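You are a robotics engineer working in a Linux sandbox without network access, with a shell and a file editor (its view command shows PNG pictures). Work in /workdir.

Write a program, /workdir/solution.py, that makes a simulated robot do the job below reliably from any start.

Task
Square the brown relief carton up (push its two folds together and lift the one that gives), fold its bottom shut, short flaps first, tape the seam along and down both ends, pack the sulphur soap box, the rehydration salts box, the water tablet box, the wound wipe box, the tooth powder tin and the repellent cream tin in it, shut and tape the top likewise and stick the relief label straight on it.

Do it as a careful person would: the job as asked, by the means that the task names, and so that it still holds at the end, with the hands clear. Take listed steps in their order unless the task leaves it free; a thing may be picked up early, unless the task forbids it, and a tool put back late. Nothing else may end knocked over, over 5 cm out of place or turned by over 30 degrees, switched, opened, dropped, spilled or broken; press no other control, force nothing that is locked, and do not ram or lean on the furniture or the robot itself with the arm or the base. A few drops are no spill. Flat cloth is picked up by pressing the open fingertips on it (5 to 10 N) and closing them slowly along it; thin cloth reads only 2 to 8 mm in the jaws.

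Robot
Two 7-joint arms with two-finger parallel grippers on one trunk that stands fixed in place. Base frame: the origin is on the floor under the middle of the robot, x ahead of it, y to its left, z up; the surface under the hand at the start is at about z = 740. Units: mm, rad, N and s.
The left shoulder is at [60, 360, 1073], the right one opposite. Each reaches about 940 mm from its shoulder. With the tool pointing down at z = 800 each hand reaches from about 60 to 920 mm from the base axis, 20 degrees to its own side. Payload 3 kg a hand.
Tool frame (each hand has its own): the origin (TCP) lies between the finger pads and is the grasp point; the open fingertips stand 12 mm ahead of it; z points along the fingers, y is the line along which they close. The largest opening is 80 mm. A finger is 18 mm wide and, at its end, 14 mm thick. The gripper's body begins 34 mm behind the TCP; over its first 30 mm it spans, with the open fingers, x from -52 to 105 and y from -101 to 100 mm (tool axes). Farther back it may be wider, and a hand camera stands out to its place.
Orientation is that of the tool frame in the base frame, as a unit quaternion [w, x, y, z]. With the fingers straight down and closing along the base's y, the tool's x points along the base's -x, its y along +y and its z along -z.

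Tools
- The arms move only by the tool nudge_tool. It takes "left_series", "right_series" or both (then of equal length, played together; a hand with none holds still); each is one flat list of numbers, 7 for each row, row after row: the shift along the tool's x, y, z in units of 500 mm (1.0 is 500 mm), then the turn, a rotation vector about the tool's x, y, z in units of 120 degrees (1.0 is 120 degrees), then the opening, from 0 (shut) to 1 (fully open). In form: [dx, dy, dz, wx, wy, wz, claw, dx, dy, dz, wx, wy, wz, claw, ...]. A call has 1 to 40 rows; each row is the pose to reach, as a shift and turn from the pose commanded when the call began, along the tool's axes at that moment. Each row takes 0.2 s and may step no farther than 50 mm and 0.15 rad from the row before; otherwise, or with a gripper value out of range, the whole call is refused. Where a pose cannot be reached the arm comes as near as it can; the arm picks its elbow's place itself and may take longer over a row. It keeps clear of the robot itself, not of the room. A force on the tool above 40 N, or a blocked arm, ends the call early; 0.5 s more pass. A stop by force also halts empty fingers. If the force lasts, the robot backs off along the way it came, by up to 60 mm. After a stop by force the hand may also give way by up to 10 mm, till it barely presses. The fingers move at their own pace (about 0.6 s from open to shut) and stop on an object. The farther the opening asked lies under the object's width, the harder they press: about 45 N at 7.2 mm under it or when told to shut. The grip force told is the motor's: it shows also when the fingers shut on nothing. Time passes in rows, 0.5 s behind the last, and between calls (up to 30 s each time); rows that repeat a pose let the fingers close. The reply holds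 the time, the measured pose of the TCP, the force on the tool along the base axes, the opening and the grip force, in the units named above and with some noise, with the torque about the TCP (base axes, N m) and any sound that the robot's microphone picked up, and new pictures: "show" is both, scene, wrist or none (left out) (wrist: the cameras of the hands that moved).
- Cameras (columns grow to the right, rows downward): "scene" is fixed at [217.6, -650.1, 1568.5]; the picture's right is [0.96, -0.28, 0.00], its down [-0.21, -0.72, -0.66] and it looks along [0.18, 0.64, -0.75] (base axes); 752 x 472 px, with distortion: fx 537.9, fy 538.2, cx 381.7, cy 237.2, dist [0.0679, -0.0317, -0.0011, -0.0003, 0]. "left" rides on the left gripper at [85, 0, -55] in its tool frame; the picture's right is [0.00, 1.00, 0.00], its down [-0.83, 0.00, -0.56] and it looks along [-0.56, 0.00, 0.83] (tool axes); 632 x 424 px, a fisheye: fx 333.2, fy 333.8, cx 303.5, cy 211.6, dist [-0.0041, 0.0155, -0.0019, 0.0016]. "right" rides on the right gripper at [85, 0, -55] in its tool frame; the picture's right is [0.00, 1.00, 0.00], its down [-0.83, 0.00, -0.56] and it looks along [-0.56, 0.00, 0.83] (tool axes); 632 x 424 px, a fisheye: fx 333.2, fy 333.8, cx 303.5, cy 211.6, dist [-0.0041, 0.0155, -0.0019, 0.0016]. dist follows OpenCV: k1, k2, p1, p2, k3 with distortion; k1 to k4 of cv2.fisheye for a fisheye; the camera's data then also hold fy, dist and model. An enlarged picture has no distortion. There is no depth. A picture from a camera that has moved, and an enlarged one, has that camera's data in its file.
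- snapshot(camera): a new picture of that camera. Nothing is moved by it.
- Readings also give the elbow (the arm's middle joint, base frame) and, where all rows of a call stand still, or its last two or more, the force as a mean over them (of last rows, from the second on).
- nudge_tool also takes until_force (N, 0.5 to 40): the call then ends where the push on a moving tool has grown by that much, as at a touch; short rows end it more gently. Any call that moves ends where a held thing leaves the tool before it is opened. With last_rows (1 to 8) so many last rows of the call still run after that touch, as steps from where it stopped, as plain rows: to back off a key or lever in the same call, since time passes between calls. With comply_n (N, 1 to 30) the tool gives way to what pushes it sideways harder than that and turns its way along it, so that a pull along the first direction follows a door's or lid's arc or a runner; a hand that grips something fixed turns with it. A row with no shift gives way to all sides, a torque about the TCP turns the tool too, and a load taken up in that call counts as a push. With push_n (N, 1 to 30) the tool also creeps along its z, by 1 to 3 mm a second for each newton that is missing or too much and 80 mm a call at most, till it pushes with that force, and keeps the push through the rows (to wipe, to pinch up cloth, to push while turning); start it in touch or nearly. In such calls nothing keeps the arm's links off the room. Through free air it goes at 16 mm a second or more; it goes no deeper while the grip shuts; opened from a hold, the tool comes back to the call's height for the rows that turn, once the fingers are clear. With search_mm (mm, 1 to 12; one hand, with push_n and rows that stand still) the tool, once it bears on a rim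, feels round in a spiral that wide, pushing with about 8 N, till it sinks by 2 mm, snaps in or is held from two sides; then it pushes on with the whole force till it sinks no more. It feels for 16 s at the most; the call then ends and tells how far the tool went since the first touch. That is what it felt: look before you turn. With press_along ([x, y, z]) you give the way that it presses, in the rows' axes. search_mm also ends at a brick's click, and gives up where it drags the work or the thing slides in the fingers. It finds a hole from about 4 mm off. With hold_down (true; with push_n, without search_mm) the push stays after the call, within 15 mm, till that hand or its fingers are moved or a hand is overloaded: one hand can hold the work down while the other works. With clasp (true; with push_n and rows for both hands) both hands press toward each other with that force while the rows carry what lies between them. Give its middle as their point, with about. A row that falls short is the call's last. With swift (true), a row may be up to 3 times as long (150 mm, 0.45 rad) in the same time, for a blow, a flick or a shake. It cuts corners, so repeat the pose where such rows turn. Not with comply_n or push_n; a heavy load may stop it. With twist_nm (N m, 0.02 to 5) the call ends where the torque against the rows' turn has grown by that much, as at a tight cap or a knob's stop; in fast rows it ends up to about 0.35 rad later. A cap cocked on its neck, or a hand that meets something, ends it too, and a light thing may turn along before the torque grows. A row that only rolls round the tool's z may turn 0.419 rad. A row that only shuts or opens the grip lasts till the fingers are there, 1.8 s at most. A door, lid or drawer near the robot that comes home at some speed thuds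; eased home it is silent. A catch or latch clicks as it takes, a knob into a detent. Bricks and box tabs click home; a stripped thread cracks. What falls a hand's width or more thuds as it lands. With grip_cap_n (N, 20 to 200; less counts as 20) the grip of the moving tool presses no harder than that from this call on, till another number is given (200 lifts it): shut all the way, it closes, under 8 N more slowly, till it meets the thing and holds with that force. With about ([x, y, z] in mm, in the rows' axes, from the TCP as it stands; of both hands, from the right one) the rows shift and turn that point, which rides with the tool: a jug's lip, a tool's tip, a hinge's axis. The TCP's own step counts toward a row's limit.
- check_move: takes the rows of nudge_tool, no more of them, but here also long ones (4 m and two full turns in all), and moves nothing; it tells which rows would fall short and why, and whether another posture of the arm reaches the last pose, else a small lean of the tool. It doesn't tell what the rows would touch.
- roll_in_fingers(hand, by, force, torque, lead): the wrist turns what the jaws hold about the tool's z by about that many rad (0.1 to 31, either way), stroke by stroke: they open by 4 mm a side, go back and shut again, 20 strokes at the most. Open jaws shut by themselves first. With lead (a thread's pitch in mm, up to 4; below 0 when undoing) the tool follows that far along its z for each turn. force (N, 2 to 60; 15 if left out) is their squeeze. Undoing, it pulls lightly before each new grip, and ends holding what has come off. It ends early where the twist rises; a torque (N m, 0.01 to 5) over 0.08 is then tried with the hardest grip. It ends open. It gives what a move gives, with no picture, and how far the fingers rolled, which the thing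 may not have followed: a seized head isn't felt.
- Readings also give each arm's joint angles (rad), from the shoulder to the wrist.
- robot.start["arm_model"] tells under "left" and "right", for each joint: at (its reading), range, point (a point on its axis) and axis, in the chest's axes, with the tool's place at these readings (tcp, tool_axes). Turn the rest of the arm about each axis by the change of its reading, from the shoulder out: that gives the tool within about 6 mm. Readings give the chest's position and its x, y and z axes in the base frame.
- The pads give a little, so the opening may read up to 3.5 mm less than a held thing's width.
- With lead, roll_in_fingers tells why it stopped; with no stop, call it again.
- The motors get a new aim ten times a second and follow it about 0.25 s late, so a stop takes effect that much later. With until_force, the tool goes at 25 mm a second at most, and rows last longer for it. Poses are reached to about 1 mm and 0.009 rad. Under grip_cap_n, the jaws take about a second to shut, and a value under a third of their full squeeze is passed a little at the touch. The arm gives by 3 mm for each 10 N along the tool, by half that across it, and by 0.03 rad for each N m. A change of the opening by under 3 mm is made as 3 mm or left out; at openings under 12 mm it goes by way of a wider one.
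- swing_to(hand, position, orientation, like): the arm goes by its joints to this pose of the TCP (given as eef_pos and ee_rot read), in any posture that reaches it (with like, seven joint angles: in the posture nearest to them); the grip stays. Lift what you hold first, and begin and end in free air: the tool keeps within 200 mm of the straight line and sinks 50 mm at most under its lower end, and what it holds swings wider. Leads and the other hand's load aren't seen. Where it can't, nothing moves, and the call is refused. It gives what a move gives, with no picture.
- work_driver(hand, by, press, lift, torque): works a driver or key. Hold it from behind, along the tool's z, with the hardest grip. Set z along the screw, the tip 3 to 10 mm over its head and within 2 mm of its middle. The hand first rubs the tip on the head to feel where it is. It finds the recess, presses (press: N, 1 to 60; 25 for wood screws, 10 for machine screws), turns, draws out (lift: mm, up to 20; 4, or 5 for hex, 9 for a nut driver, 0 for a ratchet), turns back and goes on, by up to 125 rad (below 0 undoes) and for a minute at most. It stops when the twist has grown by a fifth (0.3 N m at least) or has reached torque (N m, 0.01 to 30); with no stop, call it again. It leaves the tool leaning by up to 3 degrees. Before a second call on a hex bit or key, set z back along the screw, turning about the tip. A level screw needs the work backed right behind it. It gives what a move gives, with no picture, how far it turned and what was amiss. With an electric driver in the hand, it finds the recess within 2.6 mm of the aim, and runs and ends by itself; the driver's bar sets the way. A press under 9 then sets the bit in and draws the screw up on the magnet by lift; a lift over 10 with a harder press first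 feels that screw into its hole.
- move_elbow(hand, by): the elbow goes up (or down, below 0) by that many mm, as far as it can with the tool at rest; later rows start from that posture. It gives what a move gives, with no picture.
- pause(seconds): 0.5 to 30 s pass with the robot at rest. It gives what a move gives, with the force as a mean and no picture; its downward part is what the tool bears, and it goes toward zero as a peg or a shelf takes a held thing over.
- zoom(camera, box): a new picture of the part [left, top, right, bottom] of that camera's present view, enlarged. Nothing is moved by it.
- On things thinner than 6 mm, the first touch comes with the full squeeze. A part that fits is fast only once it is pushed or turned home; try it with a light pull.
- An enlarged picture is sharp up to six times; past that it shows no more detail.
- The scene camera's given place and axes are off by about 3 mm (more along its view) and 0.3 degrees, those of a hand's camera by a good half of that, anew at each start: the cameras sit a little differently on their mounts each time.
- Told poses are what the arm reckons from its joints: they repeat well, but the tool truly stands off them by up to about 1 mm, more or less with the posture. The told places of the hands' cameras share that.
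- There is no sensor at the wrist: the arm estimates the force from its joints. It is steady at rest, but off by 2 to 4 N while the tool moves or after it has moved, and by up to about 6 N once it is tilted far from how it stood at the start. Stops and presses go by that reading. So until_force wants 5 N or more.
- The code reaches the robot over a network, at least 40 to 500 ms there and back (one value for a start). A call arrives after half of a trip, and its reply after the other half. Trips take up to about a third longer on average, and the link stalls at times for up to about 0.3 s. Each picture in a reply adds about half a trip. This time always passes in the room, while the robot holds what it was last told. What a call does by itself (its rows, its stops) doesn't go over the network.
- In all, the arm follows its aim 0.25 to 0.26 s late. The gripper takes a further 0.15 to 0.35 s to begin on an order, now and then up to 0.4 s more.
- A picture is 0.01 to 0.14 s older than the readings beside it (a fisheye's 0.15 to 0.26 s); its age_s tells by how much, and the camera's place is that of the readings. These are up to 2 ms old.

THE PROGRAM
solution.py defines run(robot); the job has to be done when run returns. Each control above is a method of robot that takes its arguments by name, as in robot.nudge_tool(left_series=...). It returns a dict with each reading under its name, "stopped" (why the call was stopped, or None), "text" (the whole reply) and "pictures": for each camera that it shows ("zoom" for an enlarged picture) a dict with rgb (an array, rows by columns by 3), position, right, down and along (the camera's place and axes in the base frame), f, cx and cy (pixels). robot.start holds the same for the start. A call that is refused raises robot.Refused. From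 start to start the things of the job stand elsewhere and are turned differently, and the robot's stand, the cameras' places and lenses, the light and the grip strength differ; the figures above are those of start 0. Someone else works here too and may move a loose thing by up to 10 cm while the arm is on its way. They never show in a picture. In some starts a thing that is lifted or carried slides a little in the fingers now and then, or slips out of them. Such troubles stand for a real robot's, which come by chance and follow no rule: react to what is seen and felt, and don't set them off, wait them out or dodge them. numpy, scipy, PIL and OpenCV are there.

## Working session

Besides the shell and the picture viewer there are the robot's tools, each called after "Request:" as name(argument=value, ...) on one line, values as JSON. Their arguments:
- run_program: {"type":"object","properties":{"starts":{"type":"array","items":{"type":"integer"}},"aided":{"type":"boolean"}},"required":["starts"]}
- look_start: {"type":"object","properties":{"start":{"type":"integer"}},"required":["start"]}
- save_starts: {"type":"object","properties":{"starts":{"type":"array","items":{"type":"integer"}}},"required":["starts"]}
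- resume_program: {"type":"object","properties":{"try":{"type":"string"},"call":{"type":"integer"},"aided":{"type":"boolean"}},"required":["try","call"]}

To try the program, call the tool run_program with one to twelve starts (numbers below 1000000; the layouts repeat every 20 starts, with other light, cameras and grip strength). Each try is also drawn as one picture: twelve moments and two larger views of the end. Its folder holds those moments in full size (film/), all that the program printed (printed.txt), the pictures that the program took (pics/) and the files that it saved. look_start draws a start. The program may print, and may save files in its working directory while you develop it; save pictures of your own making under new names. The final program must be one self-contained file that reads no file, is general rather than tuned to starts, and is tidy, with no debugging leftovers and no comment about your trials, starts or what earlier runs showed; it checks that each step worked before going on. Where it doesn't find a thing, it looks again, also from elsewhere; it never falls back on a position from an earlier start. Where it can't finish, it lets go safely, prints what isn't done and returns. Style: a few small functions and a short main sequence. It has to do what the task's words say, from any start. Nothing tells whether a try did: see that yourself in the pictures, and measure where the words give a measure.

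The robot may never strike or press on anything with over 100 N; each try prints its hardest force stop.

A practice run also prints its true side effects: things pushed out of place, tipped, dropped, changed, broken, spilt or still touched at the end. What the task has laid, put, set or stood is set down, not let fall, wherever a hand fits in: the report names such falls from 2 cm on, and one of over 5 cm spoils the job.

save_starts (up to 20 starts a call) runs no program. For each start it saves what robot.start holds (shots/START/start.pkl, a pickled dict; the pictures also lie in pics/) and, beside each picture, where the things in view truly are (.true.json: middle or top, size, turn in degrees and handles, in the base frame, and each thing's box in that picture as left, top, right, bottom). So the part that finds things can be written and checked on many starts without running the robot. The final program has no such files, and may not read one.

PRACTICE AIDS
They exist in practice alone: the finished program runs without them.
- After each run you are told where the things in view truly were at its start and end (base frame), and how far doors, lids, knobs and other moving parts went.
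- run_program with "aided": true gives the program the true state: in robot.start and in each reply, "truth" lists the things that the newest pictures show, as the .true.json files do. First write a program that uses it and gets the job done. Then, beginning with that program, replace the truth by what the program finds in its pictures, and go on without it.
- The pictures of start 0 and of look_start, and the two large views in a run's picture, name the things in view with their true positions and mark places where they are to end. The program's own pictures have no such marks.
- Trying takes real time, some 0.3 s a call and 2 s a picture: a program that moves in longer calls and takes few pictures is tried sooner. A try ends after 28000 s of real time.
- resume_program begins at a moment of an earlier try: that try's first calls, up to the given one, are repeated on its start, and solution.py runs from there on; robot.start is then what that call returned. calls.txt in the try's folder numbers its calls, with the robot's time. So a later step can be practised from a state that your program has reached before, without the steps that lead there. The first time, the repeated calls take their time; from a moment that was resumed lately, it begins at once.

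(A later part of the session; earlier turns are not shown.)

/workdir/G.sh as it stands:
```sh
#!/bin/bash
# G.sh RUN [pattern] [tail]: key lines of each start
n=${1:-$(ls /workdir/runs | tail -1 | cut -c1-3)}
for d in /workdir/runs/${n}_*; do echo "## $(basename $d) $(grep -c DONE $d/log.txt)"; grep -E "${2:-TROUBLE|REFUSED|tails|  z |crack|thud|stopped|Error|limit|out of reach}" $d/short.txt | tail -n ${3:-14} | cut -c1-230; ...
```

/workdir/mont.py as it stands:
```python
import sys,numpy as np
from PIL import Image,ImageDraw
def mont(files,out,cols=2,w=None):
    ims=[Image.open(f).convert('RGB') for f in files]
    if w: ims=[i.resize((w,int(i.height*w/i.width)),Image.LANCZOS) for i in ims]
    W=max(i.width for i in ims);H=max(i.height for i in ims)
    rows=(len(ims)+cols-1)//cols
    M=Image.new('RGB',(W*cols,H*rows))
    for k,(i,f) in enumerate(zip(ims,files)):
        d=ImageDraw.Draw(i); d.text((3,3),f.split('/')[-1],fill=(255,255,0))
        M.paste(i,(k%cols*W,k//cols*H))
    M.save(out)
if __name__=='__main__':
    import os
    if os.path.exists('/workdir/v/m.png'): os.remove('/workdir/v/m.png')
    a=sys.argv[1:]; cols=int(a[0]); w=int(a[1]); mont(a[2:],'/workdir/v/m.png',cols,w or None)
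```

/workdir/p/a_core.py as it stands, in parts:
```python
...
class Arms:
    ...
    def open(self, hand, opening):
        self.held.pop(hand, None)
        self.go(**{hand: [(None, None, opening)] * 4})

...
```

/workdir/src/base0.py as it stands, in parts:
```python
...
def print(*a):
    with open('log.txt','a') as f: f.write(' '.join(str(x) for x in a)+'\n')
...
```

Request:
run_program(starts=[2,3,4,5,7,8,10,12], aided=true)

```text
start 2: the program ran to its end; ended at 1159 s after 452 calls; force stops 0; side effects: none; picture: runs/100_start2/film.png
truly, at the start (base frame, mm): brown relief carton middle [474.0, -235.0, 742.0], turned -77.0 degrees; sulphur soap box middle [457.0, 142.0, 754.0], turned 134.0 degrees; brown relief carton inside top [435.0, -243.0, 838.0], turned -77.0 degrees; rehydration salts box middle [481.0, 11.0, 756.0], turned -164.0 degrees; water tablet box middle [581.0, 120.0, 752.0], turned 178.0 degrees; wound wipe box middle [442.0, -72.0, 755.0], turned -174.0 degrees; tooth powder tin middle [666.0, 91.0, 757.0], turned -93.0 degrees; repellent cream tin middle [728.0, 169.0, 754.0], turned -162.0 degrees; relief label middle [655.0, -25.0, 815.0], turned -92.0 degrees; brown relief carton back top flap middle [607.0, -399.0, 752.0], turned to 0.0 degrees (shut 90.0, open 0.0); brown relief carton right top flap middle [607.0, -415.0, 745.0], turned to -0.0 degrees (shut 90.0, open 0.0); brown relief carton left top flap middle [558.0, -200.0, 749.0], turned to 0.0 degrees (shut 90.0, open 0.0); brown relief carton front top flap middle [565.0, -214.0, 742.0], turned to 0.0 degrees (shut 90.0, open 0.0); brown relief carton back wall middle [516.0, -420.0, 752.0], turned to 178.0 degrees (shut 90.0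, open 0.0); label feeder middle [683.0, -25.0, 777.0], turned -92.0 degrees; brown relief carton left wall middle [471.0, -220.0, 749.0], turned to 2.0 degrees (shut 90.0, open 0.0)
truly, at the end (base frame, mm): brown relief carton middle [529.0, -152.0, 787.0], turned -19.0 degrees; relief label middle [514.0, -200.0, 835.0], turned -109.0 degrees; brown relief carton back top flap middle [478.0, -288.0, 833.0], turned to 90.0 degrees (shut 90.0, open 0.0); brown relief carton left top flap middle [435.0, -222.0, 829.0], turned to 89.9 degrees (shut 90.0, open 0.0); brown relief carton front top flap middle [513.0, -198.0, 833.0], turned to 90.2 degrees (shut 90.0, open 0.0); brown relief carton right top flap middle [556.0, -263.0, 829.0], turned to 89.9 degrees (shut 90.0, open 0.0)
truly, parts that move: brown relief carton back top flap turns from 90 (shut) to 0 (open) degrees: 0 at the start, -97.8 to 90.3 on the way, 90 at the end; brown relief carton right top flap turns from 90 (shut) to 0 (open) degrees: -0 at the start, -0 to 99.9 on the way, 89.9 at the end; brown relief carton left top flap turns from 90 (shut) to 0 (open) degrees: 0 at the start, 0 to 101.4 on the way, 89.9 at the end; brown relief carton front top flap turns from 90 (shut) to 0 (open) degrees: 0 at the start, -99.4 to 90.6 on the way, 90.2 at the end; brown relief carton back wall turns from 90 (shut) to 0 (open) degrees: 178 at the start, 45 to 178 on the way, 89.3 at the end; brown relief carton left wall turns from 90 (shut) to 0 (open) degrees: 2 at the start, 2 to 135 on the way, 90.7 at the end; brown relief carton back bottom flap turns from 90 (shut) to 0 (open) degrees: 0 at the start, 0 to 90.3 on the way, 90 at the end; brown relief carton right bottom flap turns from 90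 (shut) to 0 (open) degrees: -0 at the start, -0 to 145 on the way, 89.8 at the end

start 3: the program ran to its end; ended at 880 s after 362 calls; force stops 1, the hardest at 42 N; side effects: relief carton front top is still touched; relief gun is still touched; picture: runs/100_start3/film.png
truly, at the start (base frame, mm): brown relief carton middle [403.0, -85.0, 742.0], turned -90.0 degrees; sulphur soap box middle [290.0, 134.0, 754.0], turned 53.0 degrees; brown relief carton inside top [363.0, -85.0, 838.0], turned -90.0 degrees; rehydration salts box middle [424.0, 316.0, 756.0], turned 82.0 degrees; water tablet box middle [286.0, 251.0, 752.0], turned -121.0 degrees; wound wipe box middle [397.0, 193.0, 755.0], turned 33.0 degrees; tooth powder tin middle [543.0, 265.0, 757.0], turned -21.0 degrees; repellent cream tin middle [629.0, 251.0, 754.0], turned -128.0 degrees; relief label middle [516.0, 116.0, 815.0], turned -90.0 degrees; carton leaflet middle [757.0, -180.0, 873.0], turned -90.0 degrees; brown relief carton left top flap middle [493.0, -70.0, 749.0], turned to 0.0 degrees (shut 90.0, open 0.0); brown relief carton front top flap middle [497.0, -85.0, 742.0], turned to 0.0 degrees (shut 90.0, open 0.0); brown relief carton back top flap middle [497.0, -275.0, 752.0], turned to 0.0 degrees (shut 90.0, open 0.0); label feeder middle [544.0, 116.0, 777.0], turned -90.0 degrees; brown relief carton left wall middle [403.0, -70.0, 749.0], turned to 2.0 degrees (shut 90.0, open 0.0); brown relief carton back wall middle [403.0, -275.0, 752.0], turned to 178.0 degrees (shut 90.0, open 0.0)
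truly, at the end (base frame, mm): brown relief carton middle [447.0, -125.0, 787.0], turned 38.0 degrees; relief label middle [516.0, 116.0, 815.0], turned -90.0 degrees; brown relief carton right top flap middle [557.0, -162.0, 829.0], turned to 90.0 degrees (shut 90.0, open 0.0); brown relief carton front top flap middle [477.0, -163.0, 833.0], turned to 90.3 degrees (shut 90.0, open 0.0); red tape gun middle [334.0, -311.0, 953.0], turned 26.0 degrees; brown relief carton back top flap middle [536.0, -240.0, 833.0], turned to 90.1 degrees (shut 90.0, open 0.0); brown relief carton left top flap middle [456.0, -241.0, 829.0], turned to 90.0 degrees (shut 90.0, open 0.0); brown relief carton back wall middle [566.0, -278.0, 787.0], turned to 90.0 degrees (shut 90.0, open 0.0); brown relief carton left wall middle [418.0, -270.0, 787.0], turned to 90.0 degrees (shut 90.0, open 0.0); carton leaflet middle [757.0, -180.0, 873.0], turned -90.0 degrees; label feeder middle [544.0, 116.0, 777.0], turned -90.0 degrees
truly, parts that move: brown relief carton left top flap turns from 90 (shut) to 0 (open) degrees: 0 at the start, 0 to 102 on the way, 90 at the end; brown relief carton front top flap turns from 90 (shut) to 0 (open) degrees: 0 at the start, -99.4 to 90.8 on the way, 90.3 at the end; brown relief carton back top flap turns from 90 (shut) to 0 (open) degrees: 0 at the start, -98.3 to 90.2 on the way, 90.1 at the end; brown relief carton left wall turns from 90 (shut) to 0 (open) degrees: 2 at the start, 2 to 134.1 on the way, 90 at the end; brown relief carton back wall turns from 90 (shut) to 0 (open) degrees: 178 at the start, 45.9 to 178 on the way, 90 at the end; brown relief carton back bottom flap turns from 90 (shut) to 0 (open) degrees: 0 at the start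, 0 to 90.3 on the way, 90.1 at the end; brown relief carton right wall turns from 90 (shut) to 0 (open) degrees: 2 at the start, 2 to 91.5 on the way, 90 at the end; brown relief carton right top flap turns from 90 (shut) to 0 (open) degrees: -0 at the start, -0 to 100.2 on the way, 90 at the end

start 4: the program ran to its end; ended at 933 s after 365 calls; force stops 0; side effects: none; picture: runs/100_start4/film.png
truly, at the start (base frame, mm): brown relief carton middle [419.0, -103.0, 742.0], turned -78.0 degrees; sulphur soap box middle [507.0, 180.0, 754.0], turned 135.0 degrees; brown relief carton inside top [380.0, -111.0, 838.0], turned -78.0 degrees; rehydration salts box middle [381.0, 215.0, 756.0], turned 175.0 degrees; water tablet box middle [541.0, 299.0, 752.0], turned 54.0 degrees; wound wipe box middle [458.0, 77.0, 755.0], turned 129.0 degrees; tooth powder tin middle [673.0, 247.0, 757.0], turned -121.0 degrees; repellent cream tin middle [759.0, 245.0, 754.0], turned -87.0 degrees; relief label middle [639.0, 122.0, 815.0], turned -83.0 degrees; brown relief carton back top flap middle [549.0, -270.0, 752.0], turned to 0.0 degrees (shut 90.0, open 0.0); brown relief carton right top flap middle [548.0, -286.0, 745.0], turned to -0.0 degrees (shut 90.0, open 0.0); brown relief carton back wall middle [457.0, -289.0, 752.0], turned to 178.0 degrees (shut 90.0, open 0.0); brown relief carton right wall middle [460.0, -304.0, 745.0], turned to 2.0 degrees (shut 90.0, open 0.0); brown relief carton front top flap middle [511.0, -84.0, 742.0], turned to 0.0 degrees (shut 90.0, open 0.0); brown relief carton left top flap middle [504.0, -70.0, 749.0], turned to 0.0 degrees (shut 90.0, open 0.0); red tape gun middle [579.0, -460.0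, 769.0], turned -22.0 degrees
truly, at the end (base frame, mm): brown relief carton middle [533.0, -100.0, 787.0], turned -20.0 degrees; relief label middle [518.0, -148.0, 835.0], turned -110.0 degrees; brown relief carton back top flap middle [480.0, -235.0, 833.0], turned to 90.0 degrees (shut 90.0, open 0.0); brown relief carton left top flap middle [438.0, -168.0, 829.0], turned to 89.9 degrees (shut 90.0, open 0.0); brown relief carton front top flap middle [516.0, -145.0, 833.0], turned to 90.1 degrees (shut 90.0, open 0.0)
truly, parts that move: brown relief carton back top flap turns from 90 (shut) to 0 (open) degrees: 0 at the start, -98 to 90.3 on the way, 90 at the end; brown relief carton right top flap turns from 90 (shut) to 0 (open) degrees: -0 at the start, -0 to 99.2 on the way, 89.9 at the end; brown relief carton back wall turns from 90 (shut) to 0 (open) degrees: 178 at the start, 45 to 178 on the way, 89.3 at the end; brown relief carton right wall turns from 90 (shut) to 0 (open) degrees: 2 at the start, 2 to 135 on the way, 90.7 at the end; brown relief carton front top flap turns from 90 (shut) to 0 (open) degrees: 0 at the start, -99.4 to 90.6 on the way, 90.1 at the end; brown relief carton left top flap turns from 90 (shut) to 0 (open) degrees: 0 at the start, 0 to 100.5 on the way, 89.9 at the end; brown relief carton back bottom flap turns from 90 (shut) to 0 (open) degrees: 0 at the start, 0 to 90.2 on the way, 90 at the end; brown relief carton right bottom flap turns from 90 (shut) to 0 (open) degrees: -0 at the start, -0 to 146 on the way, 89.8 at the end

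start 5: the program ran to its end; ended at 129 s after 76 calls; force stops 0; side effects: none; picture: runs/100_start5/film.png
truly, at the start (base frame, mm): brown relief carton middle [608.0, -55.0, 742.0], turned -125.0 degrees; sulphur soap box middle [442.0, 136.0, 754.0], turned -124.0 degrees; brown relief carton inside top [575.0, -32.0, 838.0], turned -125.0 degrees; rehydration salts box middle [575.0, 217.0, 756.0], turned 3.0 degrees; water tablet box middle [455.0, 317.0, 752.0], turned -93.0 degrees; wound wipe box middle [585.0, 325.0, 755.0], turned 127.0 degrees; tooth powder tin middle [568.0, 133.0, 757.0], turned -81.0 degrees; repellent cream tin middle [714.0, 349.0, 754.0], turned 38.0 degrees; relief label middle [682.0, 171.0, 815.0], turned -87.0 degrees; brown relief carton left bottom flap middle [542.0, 9.0, 749.0], turned to 0.0 degrees (shut 90.0, open 0.0); brown relief carton front bottom flap middle [530.0, -2.0, 742.0], turned to 0.0 degrees (shut 90.0, open 0.0); brown relief carton back bottom flap middle [423.0, -158.0, 752.0], turned to 0.0 degrees (shut 90.0, open 0.0); brown relief carton right bottom flap middle [417.0, -172.0, 745.0], turned to -0.0 degrees (shut 90.0, open 0.0); brown relief carton left wall middle [616.0, -42.0, 749.0], turned to 2.0 degrees (shut 90.0, open 0.0); brown relief carton back wall middle [500.0, -211.0, 752.0], turned to 178.0 degrees (shut 90.0, open 0.0); brown relief carton right wall middle [491.0, -224.0, 745.0], turned to 2.0 degrees (shut 90.0, open 0.0)
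truly, at the end (base frame, mm): brown relief carton middle [608.0, -55.0, 742.0], turned -125.0 degrees; sulphur soap box middle [456.0, 132.0, 754.0], turned -90.0 degrees; brown relief carton inside top [575.0, -32.0, 838.0], turned -125.0 degrees; rehydration salts box middle [575.0, 217.0, 756.0], turned 3.0 degrees; water tablet box middle [455.0, 317.0, 752.0], turned -93.0 degrees; wound wipe box middle [585.0, 325.0, 755.0], turned 127.0 degrees; tooth powder tin middle [458.0, 221.0, 757.0], turned -20.0 degrees; repellent cream tin middle [714.0, 349.0, 754.0], turned 38.0 degrees; relief label middle [682.0, 171.0, 815.0], turned -87.0 degrees; brown relief carton left bottom flap middle [542.0, 9.0, 749.0], turned to 0.0 degrees (shut 90.0, open 0.0); label feeder middle [710.0, 172.0, 777.0], turned -87.0 degrees; brown relief carton front bottom flap middle [530.0, -2.0, 742.0], turned to 0.0 degrees (shut 90.0, open 0.0); brown relief carton left wall middle [616.0, -42.0, 749.0], turned to 2.0 degrees (shut 90.0, open 0.0); red tape gun middle [585.0, -604.0, 786.0], turned -1.0 degrees; brown relief carton back bottom flap middle [423.0, -158.0, 752.0], turned to 0.0 degrees (shut 90.0, open 0.0)
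truly, parts that move: brown relief carton left bottom flap turns from 90 (shut) to 0 (open) degrees: 0 at the start, 0 to 0 on the way, 0 at the end; brown relief carton front bottom flap turns from 90 (shut) to 0 (open) degrees: 0 at the start, 0 to 0 on the way, 0 at the end; brown relief carton back bottom flap turns from 90 (shut) to 0 (open) degrees: 0 at the start, 0 to 0 on the way, 0 at the end; brown relief carton right bottom flap turns from 90 (shut) to 0 (open) degrees: -0 at the start, -0 to -0 on the way, -0 at the end; brown relief carton left wall turns from 90 (shut) to 0 (open) degrees: 2 at the start, 2 to 2 on the way, 2 at the end; brown relief carton back wall turns from 90 (shut) to 0 (open) degrees: 178 at the start, 178 to 178 on the way, 178 at the end; brown relief carton right wall turns from 90 (shut) to 0 (open) degrees: 2 at the start, 2 to 2 on the way, 2 at the end; brown relief carton right top flap turns from 90 (shut) to 0 (open) degrees: -0 at the start, -0 to -0 on the way, -0 at the end

start 7: the program ran to its end; ended at 387 s after 149 calls; force stops 0; side effects: relief carton back bottom is still touched; relief carton front bottom is still touched; picture: runs/100_start7/film.png
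truly, at the start (base frame, mm): brown relief carton middle [403.0, -85.0, 742.0], turned -90.0 degrees; sulphur soap box middle [428.0, 329.0, 754.0], turned 153.0 degrees; brown relief carton inside top [363.0, -85.0, 838.0], turned -90.0 degrees; rehydration salts box middle [383.0, 220.0, 756.0], turned -88.0 degrees; water tablet box middle [270.0, 140.0, 752.0], turned -107.0 degrees; wound wipe box middle [401.0, 85.0, 755.0], turned -57.0 degrees; tooth powder tin middle [337.0, 305.0, 757.0], turned 45.0 degrees; repellent cream tin middle [646.0, 223.0, 754.0], turned 97.0 degrees; relief label middle [516.0, 116.0, 815.0], turned -90.0 degrees; label feeder middle [544.0, 116.0, 777.0], turned -90.0 degrees; carton leaflet middle [757.0, -180.0, 873.0], turned -90.0 degrees; brown relief carton left top flap middle [493.0, -70.0, 749.0], turned to 0.0 degrees (shut 90.0, open 0.0); brown relief carton front top flap middle [497.0, -85.0, 742.0], turned to 0.0 degrees (shut 90.0, open 0.0); brown relief carton back top flap middle [497.0, -275.0, 752.0], turned to 0.0 degrees (shut 90.0, open 0.0); brown relief carton right top flap middle [493.0, -290.0, 745.0], turned to -0.0 degrees (shut 90.0, open 0.0); brown relief carton left wall middle [403.0, -70.0, 749.0], turned to 2.0 degrees (shut 90.0, open 0.0)
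truly, at the end (base frame, mm): brown relief carton middle [430.0, -114.0, 881.0], turned -147.0 degrees; sulphur soap box middle [428.0, 329.0, 754.0], turned 153.0 degrees; brown relief carton inside top [482.0, -196.0, 921.0], turned -147.0 degrees; rehydration salts box middle [383.0, 220.0, 756.0], turned -88.0 degrees; water tablet box middle [270.0, 140.0, 752.0], turned -107.0 degrees; wound wipe box middle [365.0, 130.0, 755.0], turned -55.0 degrees; tooth powder tin middle [337.0, 305.0, 757.0], turned 45.0 degrees; repellent cream tin middle [646.0, 223.0, 754.0], turned 97.0 degrees; relief label middle [516.0, 116.0, 815.0], turned -90.0 degrees; brown relief carton right bottom flap middle [430.0, -228.0, 923.0], turned to 90.0 degrees (shut 90.0, open 0.0); brown relief carton right wall middle [390.0, -255.0, 881.0], turned to 91.1 degrees (shut 90.0, open 0.0); brown relief carton front bottom flap middle [456.0, -155.0, 927.0], turned to 90.2 degrees (shut 90.0, open 0.0); brown relief carton back bottom flap middle [512.0, -235.0, 927.0], turned to 90.2 degrees (shut 90.0, open 0.0); brown relief carton left bottom flap middle [538.0, -162.0, 923.0], turned to 90.0 degrees (shut 90.0, open 0.0); brown relief carton back wall middle [538.0, -276.0, 881.0], turned to 88.9 degrees (shut 90.0, open 0.0); brown relief carton right top flap middle [390.0, -255.0, 791.0], turned to -0.0 degrees (shut 90.0, open 0.0)
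truly, parts that move: brown relief carton left top flap turns from 90 (shut) to 0 (open) degrees: 0 at the start, 0 to 0 on the way, -0 at the end; brown relief carton front top flap turns from 90 (shut) to 0 (open) degrees: 0 at the start, 0 to 1 on the way, 1 at the end; brown relief carton back top flap turns from 90 (shut) to 0 (open) degrees: 0 at the start, 0 to 0.1 on the way, 0.1 at the end; brown relief carton right top flap turns from 90 (shut) to 0 (open) degrees: -0 at the start, -0 to -0 on the way, -0 at the end; brown relief carton left wall turns from 90 (shut) to 0 (open) degrees: 2 at the start, 2 to 135 on the way, 91.1 at the end; brown relief carton back wall turns from 90 (shut) to 0 (open) degrees: 178 at the start, 45 to 178 on the way, 88.9 at the end; brown relief carton right wall turns from 90 (shut) to 0 (open) degrees: 2 at the start, 2 to 135 on the way, 91.1 at the end; brown relief carton back bottom flap turns from 90 (shut) to 0 (open) degrees: 0 at the start, 0 to 90.2 on the way, 90.2 at the end

start 8: the program ran to its end; ended at 359 s after 132 calls; force stops 0; side effects: relief carton back bottom is still touched; relief carton front bottom is still touched; picture: runs/100_start8/film.png
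truly, at the start (base frame, mm): brown relief carton middle [403.0, -235.0, 742.0], turned -90.0 degrees; sulphur soap box middle [279.0, -74.0, 754.0], turned 87.0 degrees; brown relief carton inside top [363.0, -235.0, 838.0], turned -90.0 degrees; rehydration salts box middle [400.0, 62.0, 756.0], turned -102.0 degrees; water tablet box middle [271.0, 114.0, 752.0], turned 140.0 degrees; wound wipe box middle [604.0, 161.0, 755.0], turned -171.0 degrees; tooth powder tin middle [418.0, 173.0, 757.0], turned -168.0 degrees; repellent cream tin middle [504.0, 170.0, 754.0], turned 111.0 degrees; relief label middle [516.0, -34.0, 815.0], turned -90.0 degrees; carton leaflet middle [757.0, -330.0, 873.0], turned -90.0 degrees; label feeder middle [544.0, -34.0, 777.0], turned -90.0 degrees; brown relief carton back top flap middle [497.0, -425.0, 752.0], turned to 0.0 degrees (shut 90.0, open 0.0); brown relief carton left top flap middle [493.0, -220.0, 749.0], turned to 0.0 degrees (shut 90.0, open 0.0); brown relief carton right top flap middle [493.0, -440.0, 745.0], turned to -0.0 degrees (shut 90.0, open 0.0); brown relief carton front top flap middle [497.0, -235.0, 742.0], turned to 0.0 degrees (shut 90.0, open 0.0); brown relief carton back wall middle [403.0, -425.0, 752.0], turned to 178.0 degrees (shut 90.0, open 0.0)
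truly, at the end (base frame, mm): brown relief carton middle [325.0, -238.0, 881.0], turned -144.0 degrees; sulphur soap box middle [273.0, -16.0, 754.0], turned 0.0 degrees; brown relief carton inside top [382.0, -316.0, 921.0], turned -144.0 degrees; rehydration salts box middle [400.0, 62.0, 756.0], turned -102.0 degrees; water tablet box middle [271.0, 114.0, 752.0], turned 140.0 degrees; wound wipe box middle [604.0, 161.0, 755.0], turned -171.0 degrees; tooth powder tin middle [418.0, 173.0, 757.0], turned -168.0 degrees; repellent cream tin middle [504.0, 170.0, 754.0], turned 111.0 degrees; relief label middle [516.0, -34.0, 815.0], turned -90.0 degrees; brown relief carton right bottom flap middle [331.0, -354.0, 923.0], turned to 90.0 degrees (shut 90.0, open 0.0); brown relief carton right wall middle [293.0, -382.0, 881.0], turned to 90.1 degrees (shut 90.0, open 0.0); brown relief carton front bottom flap middle [354.0, -277.0, 927.0], turned to 90.2 degrees (shut 90.0, open 0.0); brown relief carton back bottom flap middle [412.0, -355.0, 927.0], turned to 90.2 degrees (shut 90.0, open 0.0); brown relief carton left bottom flap middle [434.0, -278.0, 923.0], turned to 90.0 degrees (shut 90.0, open 0.0); brown relief carton back wall middle [440.0, -394.0, 881.0], turned to 89.9 degrees (shut 90.0, open 0.0); red tape gun middle [417.0, -787.0, 769.0], turned 0.0 degrees
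truly, parts that move: brown relief carton back top flap turns from 90 (shut) to 0 (open) degrees: 0 at the start, 0 to 0.1 on the way, 0.1 at the end; brown relief carton left top flap turns from 90 (shut) to 0 (open) degrees: 0 at the start, 0 to 0 on the way, 0 at the end; brown relief carton right top flap turns from 90 (shut) to 0 (open) degrees: -0 at the start, -0 to -0 on the way, -0 at the end; brown relief carton front top flap turns from 90 (shut) to 0 (open) degrees: 0 at the start, 0 to 1.3 on the way, 1 at the end; brown relief carton back wall turns from 90 (shut) to 0 (open) degrees: 178 at the start, 45 to 178 on the way, 89.9 at the end; brown relief carton right wall turns from 90 (shut) to 0 (open) degrees: 2 at the start, 2 to 135 on the way, 90.1 at the end; brown relief carton back bottom flap turns from 90 (shut) to 0 (open) degrees: 0 at the start, 0 to 90.2 on the way, 90.2 at the end; brown relief carton right bottom flap turns from 90 (shut) to 0 (open) degrees: -0 at the start, -0 to 144 on the way, 90 at the end

start 10: the program ran to its end; ended at 866 s after 354 calls; force stops 0; side effects: none; picture: runs/100_start10/film.png
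truly, at the start (base frame, mm): brown relief carton middle [463.0, -234.0, 742.0], turned -61.0 degrees; sulphur soap box middle [334.0, -41.0, 754.0], turned 179.0 degrees; brown relief carton inside top [428.0, -253.0, 838.0], turned -61.0 degrees; rehydration salts box middle [566.0, 240.0, 756.0], turned 114.0 degrees; water tablet box middle [351.0, 184.0, 752.0], turned 132.0 degrees; wound wipe box middle [458.0, 172.0, 755.0], turned -92.0 degrees; tooth powder tin middle [400.0, 43.0, 757.0], turned -89.0 degrees; repellent cream tin middle [672.0, 155.0, 754.0], turned 103.0 degrees; relief label middle [586.0, 12.0, 815.0], turned -82.0 degrees; label feeder middle [613.0, 16.0, 777.0], turned -82.0 degrees; brown relief carton back top flap middle [637.0, -354.0, 752.0], turned to 0.0 degrees (shut 90.0, open 0.0); brown relief carton back wall middle [555.0, -399.0, 752.0], turned to 178.0 degrees (shut 90.0, open 0.0); brown relief carton left top flap middle [534.0, -177.0, 749.0], turned to 0.0 degrees (shut 90.0, open 0.0); brown relief carton front top flap middle [545.0, -188.0, 742.0], turned to 0.0 degrees (shut 90.0, open 0.0); brown relief carton left wall middle [455.0, -220.0, 749.0], turned to 2.0 degrees (shut 90.0, open 0.0); brown relief carton back bottom flap middle [473.0, -445.0, 752.0], turned to 0.0 degrees (shut 90.0, open 0.0)
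truly, at the end (base frame, mm): brown relief carton middle [419.0, -170.0, 787.0], turned 35.0 degrees; relief label middle [586.0, 12.0, 815.0], turned -82.0 degrees; label feeder middle [613.0, 16.0, 777.0], turned -82.0 degrees; brown relief carton right top flap middle [525.0, -214.0, 829.0], turned to 90.0 degrees (shut 90.0, open 0.0); brown relief carton right wall middle [565.0, -188.0, 787.0], turned to 90.8 degrees (shut 90.0, open 0.0); brown relief carton front top flap middle [446.0, -210.0, 833.0], turned to 90.2 degrees (shut 90.0, open 0.0); brown relief carton back top flap middle [499.0, -292.0, 833.0], turned to 90.2 degrees (shut 90.0, open 0.0); brown relief carton left top flap middle [421.0, -288.0, 829.0], turned to 90.0 degrees (shut 90.0, open 0.0); brown relief carton back wall middle [526.0, -332.0, 787.0], turned to 89.2 degrees (shut 90.0, open 0.0); carton leaflet middle [845.0, -257.0, 873.0], turned -94.0 degrees; brown relief carton left wall middle [381.0, -314.0, 787.0], turned to 90.8 degrees (shut 90.0, open 0.0)
truly, parts that move: brown relief carton back top flap turns from 90 (shut) to 0 (open) degrees: 0 at the start, -99.6 to 90.3 on the way, 90.2 at the end; brown relief carton back wall turns from 90 (shut) to 0 (open) degrees: 178 at the start, 45 to 178 on the way, 89.2 at the end; brown relief carton left top flap turns from 90 (shut) to 0 (open) degrees: 0 at the start, 0 to 102.8 on the way, 90 at the end; brown relief carton front top flap turns from 90 (shut) to 0 (open) degrees: 0 at the start, -99.1 to 90.6 on the way, 90.2 at the end; brown relief carton left wall turns from 90 (shut) to 0 (open) degrees: 2 at the start, 2 to 135 on the way, 90.8 at the end; brown relief carton back bottom flap turns from 90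 (shut) to 0 (open) degrees: 0 at the start, 0 to 90.3 on the way, 90 at the end; brown relief carton right bottom flap turns from 90 (shut) to 0 (open) degrees: -0 at the start, -0 to 145.8 on the way, 89.8 at the end; brown relief carton left bottom flap turns from 90 (shut) to 0 (open) degrees: 0 at the start, 0 to 146.9 on the way, 89.8 at the end

start 12: the program ran to its end; ended at 725 s after 311 calls; force stops 0; side effects: none; picture: runs/100_start12/film.png
truly, at the start (base frame, mm): brown relief carton middle [436.0, -162.0, 742.0], turned -105.0 degrees; sulphur soap box middle [505.0, 200.0, 754.0], turned 8.0 degrees; brown relief carton inside top [398.0, -152.0, 838.0], turned -105.0 degrees; rehydration salts box middle [337.0, 177.0, 756.0], turned -81.0 degrees; water tablet box middle [254.0, 208.0, 752.0], turned 110.0 degrees; wound wipe box middle [309.0, 56.0, 755.0], turned -45.0 degrees; tooth powder tin middle [648.0, 189.0, 757.0], turned -63.0 degrees; repellent cream tin middle [421.0, 210.0, 754.0], turned -178.0 degrees; relief label middle [508.0, 59.0, 815.0], turned -88.0 degrees; carton leaflet middle [772.0, -321.0, 873.0], turned -101.0 degrees; brown relief carton left top flap middle [527.0, -170.0, 749.0], turned to 0.0 degrees (shut 90.0, open 0.0); brown relief carton front top flap middle [527.0, -186.0, 742.0], turned to 0.0 degrees (shut 90.0, open 0.0); label feeder middle [536.0, 60.0, 777.0], turned -88.0 degrees; brown relief carton back top flap middle [478.0, -369.0, 752.0], turned to 0.0 degrees (shut 90.0, open 0.0); brown relief carton left wall middle [440.0, -147.0, 749.0], turned to 2.0 degrees (shut 90.0, open 0.0); brown relief carton right top flap middle [471.0, -383.0, 745.0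], turned to -0.0 degrees (shut 90.0, open 0.0)
truly, at the end (base frame, mm): brown relief carton middle [435.0, -171.0, 881.0], turned -146.0 degrees; sulphur soap box middle [505.0, 200.0, 754.0], turned 8.0 degrees; brown relief carton inside top [489.0, -251.0, 921.0], turned -146.0 degrees; rehydration salts box middle [337.0, 177.0, 756.0], turned -81.0 degrees; water tablet box middle [254.0, 208.0, 752.0], turned 110.0 degrees; wound wipe box middle [309.0, 56.0, 755.0], turned -45.0 degrees; tooth powder tin middle [648.0, 189.0, 757.0], turned -63.0 degrees; repellent cream tin middle [421.0, 210.0, 754.0], turned -178.0 degrees; relief label middle [508.0, 59.0, 815.0], turned -88.0 degrees; brown relief carton left bottom flap middle [544.0, -215.0, 923.0], turned to 90.0 degrees (shut 90.0, open 0.0); brown relief carton right bottom flap middle [438.0, -285.0, 923.0], turned to 90.0 degrees (shut 90.0, open 0.0); brown relief carton left wall middle [583.0, -187.0, 881.0], turned to 90.8 degrees (shut 90.0, open 0.0); brown relief carton right wall middle [398.0, -313.0, 881.0], turned to 90.8 degrees (shut 90.0, open 0.0); brown relief carton front bottom flap middle [462.0, -211.0, 927.0], turned to 90.2 degrees (shut 90.0, open 0.0); brown relief carton back bottom flap middle [519.0, -290.0, 927.0], turned to 90.1 degrees (shut 90.0, open 0.0); brown relief carton back wall middle [546.0, -329.0, 881.0], turned to 89.2 degrees (shut 90.0, open 0.0)
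truly, parts that move: brown relief carton left top flap turns from 90 (shut) to 0 (open) degrees: 0 at the start, 0 to 0 on the way, 0 at the end; brown relief carton front top flap turns from 90 (shut) to 0 (open) degrees: 0 at the start, 0 to 1.6 on the way, 1.3 at the end; brown relief carton back top flap turns from 90 (shut) to 0 (open) degrees: 0 at the start, 0 to 0.1 on the way, 0.1 at the end; brown relief carton left wall turns from 90 (shut) to 0 (open) degrees: 2 at the start, 2 to 135 on the way, 90.8 at the end; brown relief carton right top flap turns from 90 (shut) to 0 (open) degrees: -0 at the start, -0 to -0 on the way, -0 at the end; brown relief carton back wall turns from 90 (shut) to 0 (open) degrees: 178 at the start, 45 to 178 on the way, 89.2 at the end; brown relief carton right wall turns from 90 (shut) to 0 (open) degrees: 2 at the start, 2 to 135 on the way, 90.8 at the end; brown relief carton back bottom flap turns from 90 (shut) to 0 (open) degrees: 0 at the start, 0 to 90.3 on the way, 90.1 at the end
```

```bash
cd /workdir; ./G.sh 100 "TROUBLE|REFUSED|tails|  z |crack|thud|stopped|Error|limit|out of reach|relocate|left the tool" 16
```

```text
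## 100_start10 0
  z 10.5
  tails,centre [61, 62, 1.9, -0.4]
  z 9.5
336[839] r[543,-508,1060] F[1,2,1] w0.0 q[-0.8,0.3,0.4,1.7,0.2,1.8,0.2] in row 6 (right hand): the held thing left the tool; the commanded pose is now the measured one
   336 TEXT ['heard: thud']
  tails,centre [90, 90, 1.1, 0.3]
TROUBLE 353 a thing was nowhere to be seen ['tape_shut:981', 'move_gun:888', 'search:537']
## 100_start12 0
  z 12.4
  tails,centre [90, 37, 0.3, 1.1]
  z 11.6
  tails,centre [44, 26, 1.1, 0.3]
  z 11.8
  tails,centre [22, 48, 0.3, 0.3]
  z 11.8
  tails,centre [24, 62, 1.1, 1.1]
TROUBLE 310 the tape does not lie as it should ['tape_shut:983']
## 100_start2 1
REFUSED 142 swing_to right it found no way there; nothing moved
  z 9.4
  tails,centre [64, 62, 0.3, -0.4]
287[741] l[665,95,984] F[-1,1,-1] q[0.0,0.3,0.4,2.0,0.4,0.6,-1.2] in row 6 (left hand): the held thing left the tool; the commanded pose is now the measured one
   287 TEXT ['heard: thud']
> relocate @288 tooth powder tin
REFUSED 377 swing_to right it found no way there; nothing moved
  z 7.6
  tails,centre [66, 90, 1.1, -0.4]
## 100_start3 0
  z 12.6
  tails,centre [65, 66, 0.3, 0.3]
> relocate @214 sulphur soap box
  z 11.4
361[880] r[304,-328,970] F[5,3,-4] w23.1 q[-0.7,-0.1,0.2,2.7,0.7,1.7,-0.4] in row 2 (right hand): the force on the tool passed its limit at 42 N (the readings are from after the stop); the commande
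TROUBLE 361 stopped in row 2 (right hand): the force on the tool passed its limit at 42 N (the readings are from after the stop); the commanded pose is now the measured one ['tape_shut:977', 'use_gun:875', '<lambda>:977', 'stroke:
## 100_start4 1
  z 11.8
  tails,centre [66, 64, 0.3, 0.3]
  z 9.9
  tails,centre [72, 75, 1.1, -0.4]
## 100_start5 0
61[107] r[538,-591,860] F[0,0,1] w0.0 q[-1.0,0.3,0.5,2.5,0.1,0.1,-0.6] in row 4 (right hand): the held thing left the tool; the commanded pose is now the measured one
TROUBLE 75 a thing was nowhere to be seen ['move_gun:888', 'search:537']
## 100_start7 0
121[334]S r[399,-646,1026] F[0,2,-1] w0.0 q[-1.0,-0.4,0.3,2.6,0.4,0.7,-1.0] (right hand): the held thing left the tool; the commanded pose is now the measured one
   121 TEXT ['heard: thud', 'stopped (right hand): the held thing left the tool; the commanded pose is now the measured one']
  tails,centre [80, 34, -37.9, 36.4]
TROUBLE 148 a thing was nowhere to be seen ['tape_shut:977', 'use_gun:869', 'take_gun:854', 'search:537']
## 100_start8 0
   98 TEXT ['right hand out of reach, approached as far as the arm can: row 12 (row 12: the arm would meet the other arm; short by 4.0 mm and 0.035 rad)']
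REFUSED 121 swing_to right it found no way there; nothing moved
REFUSED 126 swing_to right it found no way there; nothing moved
   127 TEXT ['right hand out of reach, approached as far as the arm can: row 4 (row 4: the arm would meet the other arm; short by 32.0 mm and 0.0 rad)']
   129 TEXT ['right hand out of reach, approached as far as the arm can: row 1 (row 1: the arm would meet the other arm; short by 30.0 mm and 0.0 rad)']
TROUBLE 129 a pose was out of reach ['tape_shut:977', 'use_gun:869', 'take_gun:859']
```

```bash
cd /workdir && for s in 5 7 10; do grep -E "fit@.* gun|left the tool" runs/100_start$s/log.txt | tail -n 7 | cut -c1-120; done; python3 mont.py 3 630 $(for s in 5 7 10; do ls runs/100_start$s/pics/*right.png | tail -n 3; done)
```

```text
  fit@45 gun (619,-494,-1.3)  0.94 | [616,-495,769] y-2 t0
  fit@49 gun (619,-494,-1.6)  0.94 | [616,-495,769] y-2 t0
  fit@53 gun (620,-495,-1.0)  0.87 | [616,-495,769] y-2 t0
61[107] r[538,-591,860] F[0,0,1] w0.0 q[-1.0,0.3,0.5,2.5,0.1,0.1,-0.6] in row 4 (right hand): the held thing left the to
  fit@67 gun (553,-599,169.8)  0.41 | [585,-604,786] y-1 t90
  fit@71 gun (546,-599,156.9)  0.42 | [585,-604,786] y-1 t90
  fit@75 gun (549,-601,-182.4)  0.36 | [585,-604,786] y-1 t90
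  fit@109 gun (419,-635,0.2)  0.96 | 
  fit@113 gun (420,-636,0.5)  0.89 | [418,-637,769] y0 t0
121[334]S r[399,-646,1026] F[0,2,-1] w0.0 q[-1.0,-0.4,0.3,2.6,0.4,0.7,-1.0] (right hand): the held thing left the tool; 
   121 TEXT ['heard: thud', 'stopped (right hand): the held thing left the tool; the commanded pose is now the measured 
  fit@140 gun (325,-789,-138.2)  0.32 | 
  fit@144 gun (296,-814,27.4)  0.24 | 
  fit@148 gun (319,-788,-140.5)  0.36 | 
  fit@162 gun (469,-742,0.2)  0.95 | [467,-744,769] y0 t0
  fit@301 gun (469,-743,0.0)  0.96 | 
  fit@305 gun (472,-743,-0.1)  0.89 | [467,-744,769] y0 t0
336[839] r[543,-508,1060] F[1,2,1] w0.0 q[-0.8,0.3,0.4,1.7,0.2,1.8,0.2] in row 6 (right hand): the held thing left the t
  fit@345 gun (709,-285,-135.5)  0.45 | 
  fit@349 gun (711,-285,-136.8)  0.38 | 
  fit@353 gun (705,-287,-133.2)  0.50 | 
```

View /workdir/v/m.png

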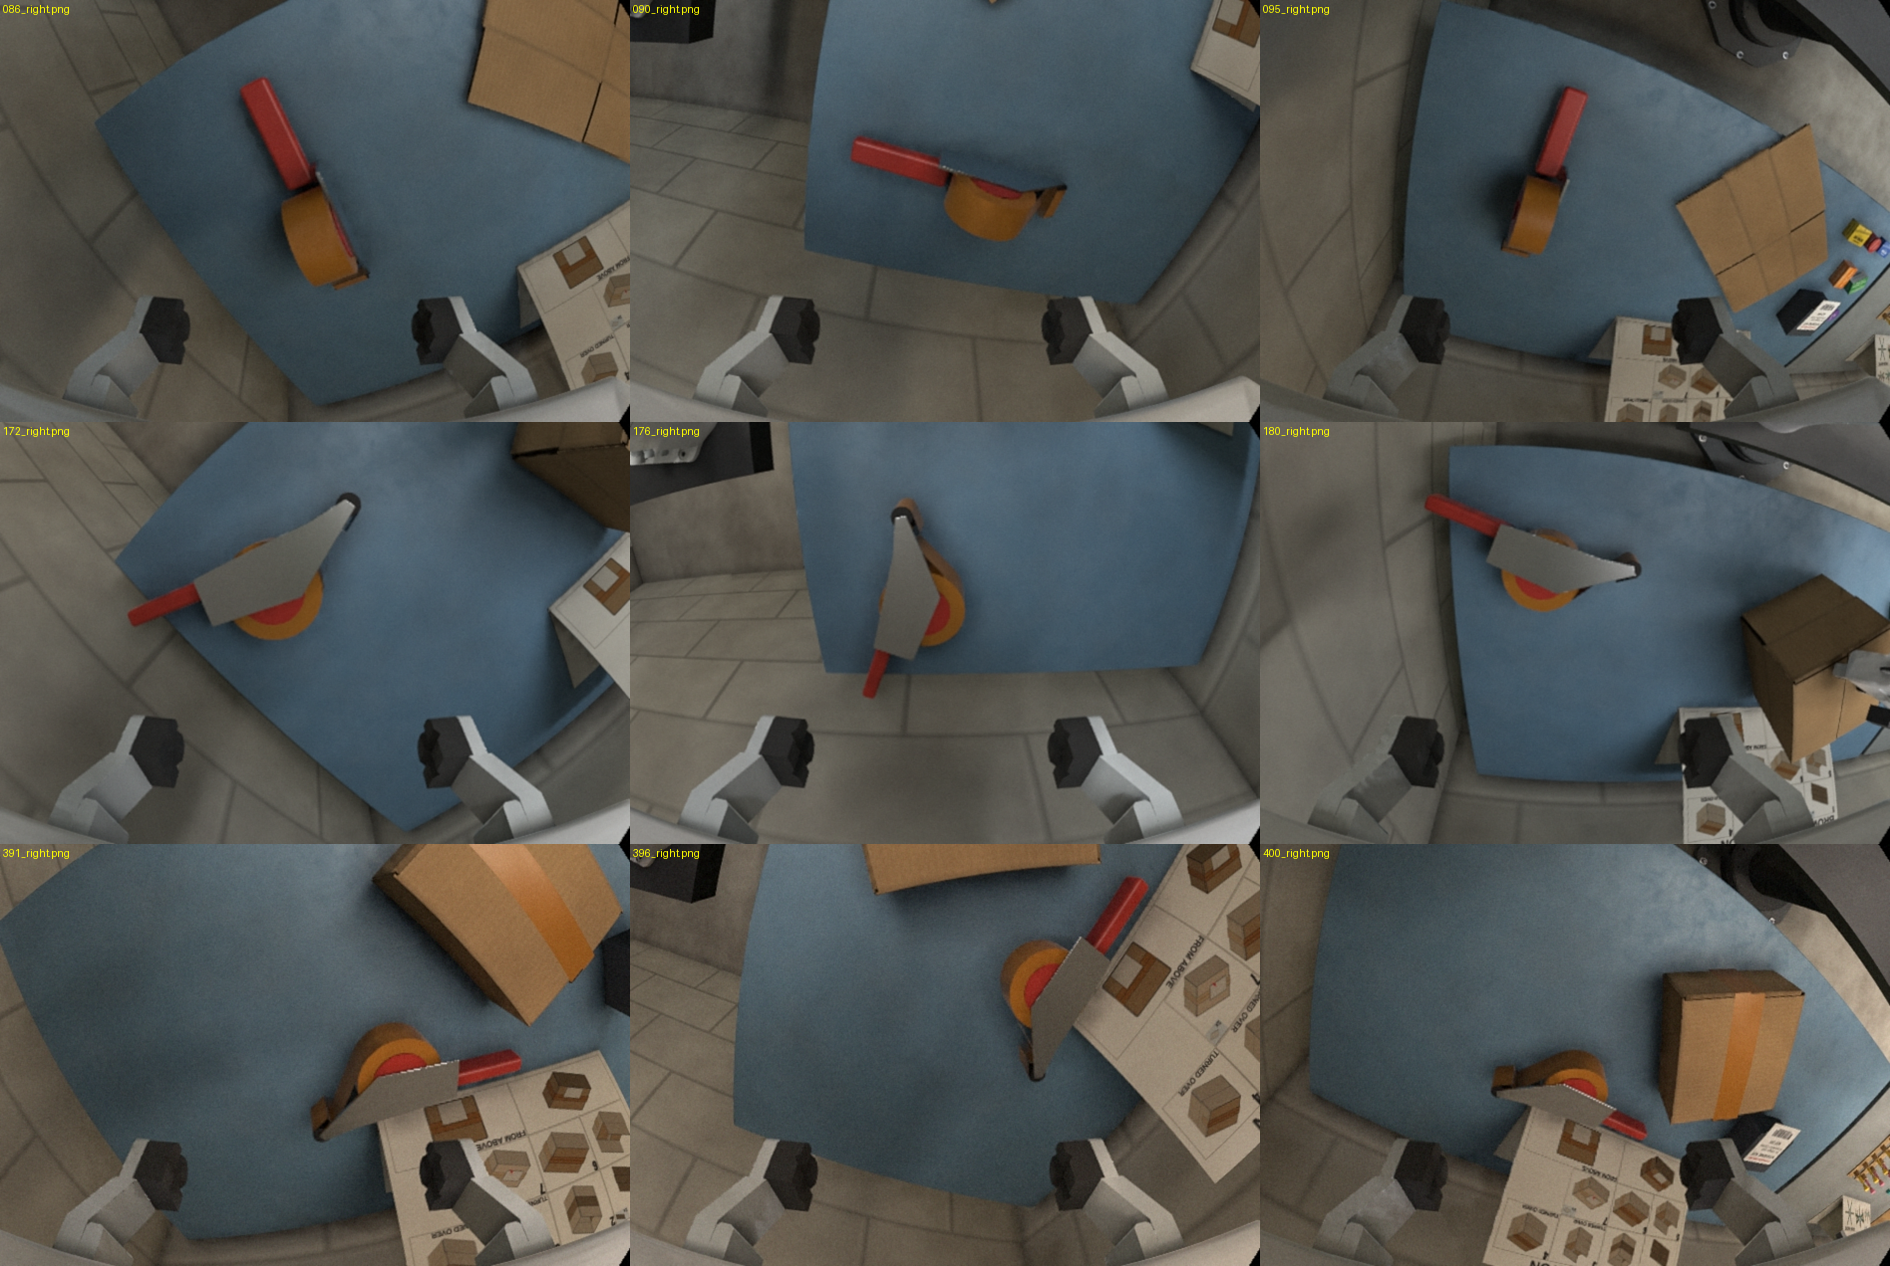

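```bash
cd /workdir && cat > t_in.py <<'E'
import pickle,glob,sys,numpy as np,cv2
from scipy.spatial.transform import Rotation as Rot
for d in sorted(glob.glob('runs/%s_*'%sys.argv[1])):
    out=[]
    for f in sorted(glob.glob(d+'/in_*.pkl')):
        pic,(p,R),sq,gain,t=pickle.load(open(f,'rb'))
        im=np.float32(pic['rgb']*gain); h,s,v=cv2.split(cv2.cvtColor(cv2.GaussianBlur(im,(0,0),.8),cv2.COLOR_RGB2HSV))
        m=(abs((h+180)%360-180)<12)&(s>.3)&(v>30); m[235:]=0
        n,lab,st,c=cv2.connectedComponentsWithStats(np.uint8(m)); k=1+st[1:,4].argmax() if n>1 else 0
        loc=(np.array(t['centre'])-p)@R if t else None
        out.append(f"{f[-8:-4]} {np.round(loc).astype(int).tolist() if t else None}")
        cv2.imwrite(f.replace('.pkl','.jpg'),pic['rgb'][...,::-1])
    print(d[5:],' '.join(out).replace(', ',','))
E
python3 t_in.py 100; python3 mont.py 4 470 $(ls runs/100_start4/in_*.jpg | sed -n 3,6p) $(ls runs/100_start12/in_*.jpg | sed -n 3,6p); grep -c . runs/100_start4/calls.txt; head -3 runs/100_start4/calls.txt; ls runs/100_start4/pics | head -3; cat runs/100_start4/pics/000_right.json | head -c 600
```

```text
100_start10 040a [-40,18,14] 042b [-40,17,15] 126a [-40,18,15] 128b [-40,18,15] 131c [-41,17,16] 150d [-43,18,15] 309a [-41,18,15] 311b [-40,17,15] 314c [-41,18,16] 333d [-43,17,16]
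100_start12 028a [-41,17,14] 030b [-41,17,14] 113a [-41,17,16] 115b [-41,17,16] 118c [-42,17,16] 136d [-45,17,15] 167a [-41,17,15] 169b [-41,17,16] 172c [-41,17,16] 190d [-45,17,15] 222a [-41,17,14] 224b [-42,18,14] 227c [-41,17,15] 246d [-44,17,14] 278a [-41,17,15] 280b [-41,17,16] 283c [-41,17,15] 301d [-44,17,15]
100_start2 053a [-40,18,15] 055b [-39,18,15] 138a [-40,18,13] 140b [-40,18,13] 143c [-40,18,14] 162d [-40,18,14] 373a [-40,18,14] 375b [-40,18,13] 378c [-39,18,13] 397d [-40,17,14]
100_start3 028a [-42,17,14] 030b [-41,17,14] 113a [-43,18,15] 115b [-42,17,15] 118c [-41,18,17] 137d [-45,18,16] 339a [-42,17,15] 341b [-43,18,15] 344c [-42,18,16]
100_start4 024a [-42,18,16] 026b [-42,18,16] 109a [-42,17,15] 111b [-42,17,14] 114c [-42,17,15] 133d [-42,17,15] 292a [-43,16,14] 294b [-43,17,14] 297c [-42,17,15] 316d [-43,18,15]
100_start5 057a [-40,18,14] 059b [-40,18,14]
100_start7 032a [-41,17,14] 034b [-41,18,14] 117a [-42,17,14] 119b [-42,17,14]
100_start8 044a [-39,18,13] 046b [-39,18,13]
365
1 5.6 s nudge_tool
2 8.4 s nudge_tool
3 9.2 s nudge_tool
000_left.json
000_left.png
000_right.json
{"position": [500.4, -229.4, 1131.9], "right": [-0.0003, 1.0, 0.0011], "down": [0.8284, -0.0004, 0.5601], "along": [0.5601, 0.001, -0.8284], "f": 333.2, "cx": 303.5, "cy": 211.6, "fy": 333.8, "dist": [-0.0041, 0.0155, -0.0019, 0.0016], "model": "fisheye", "age_s": 0.217}
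```

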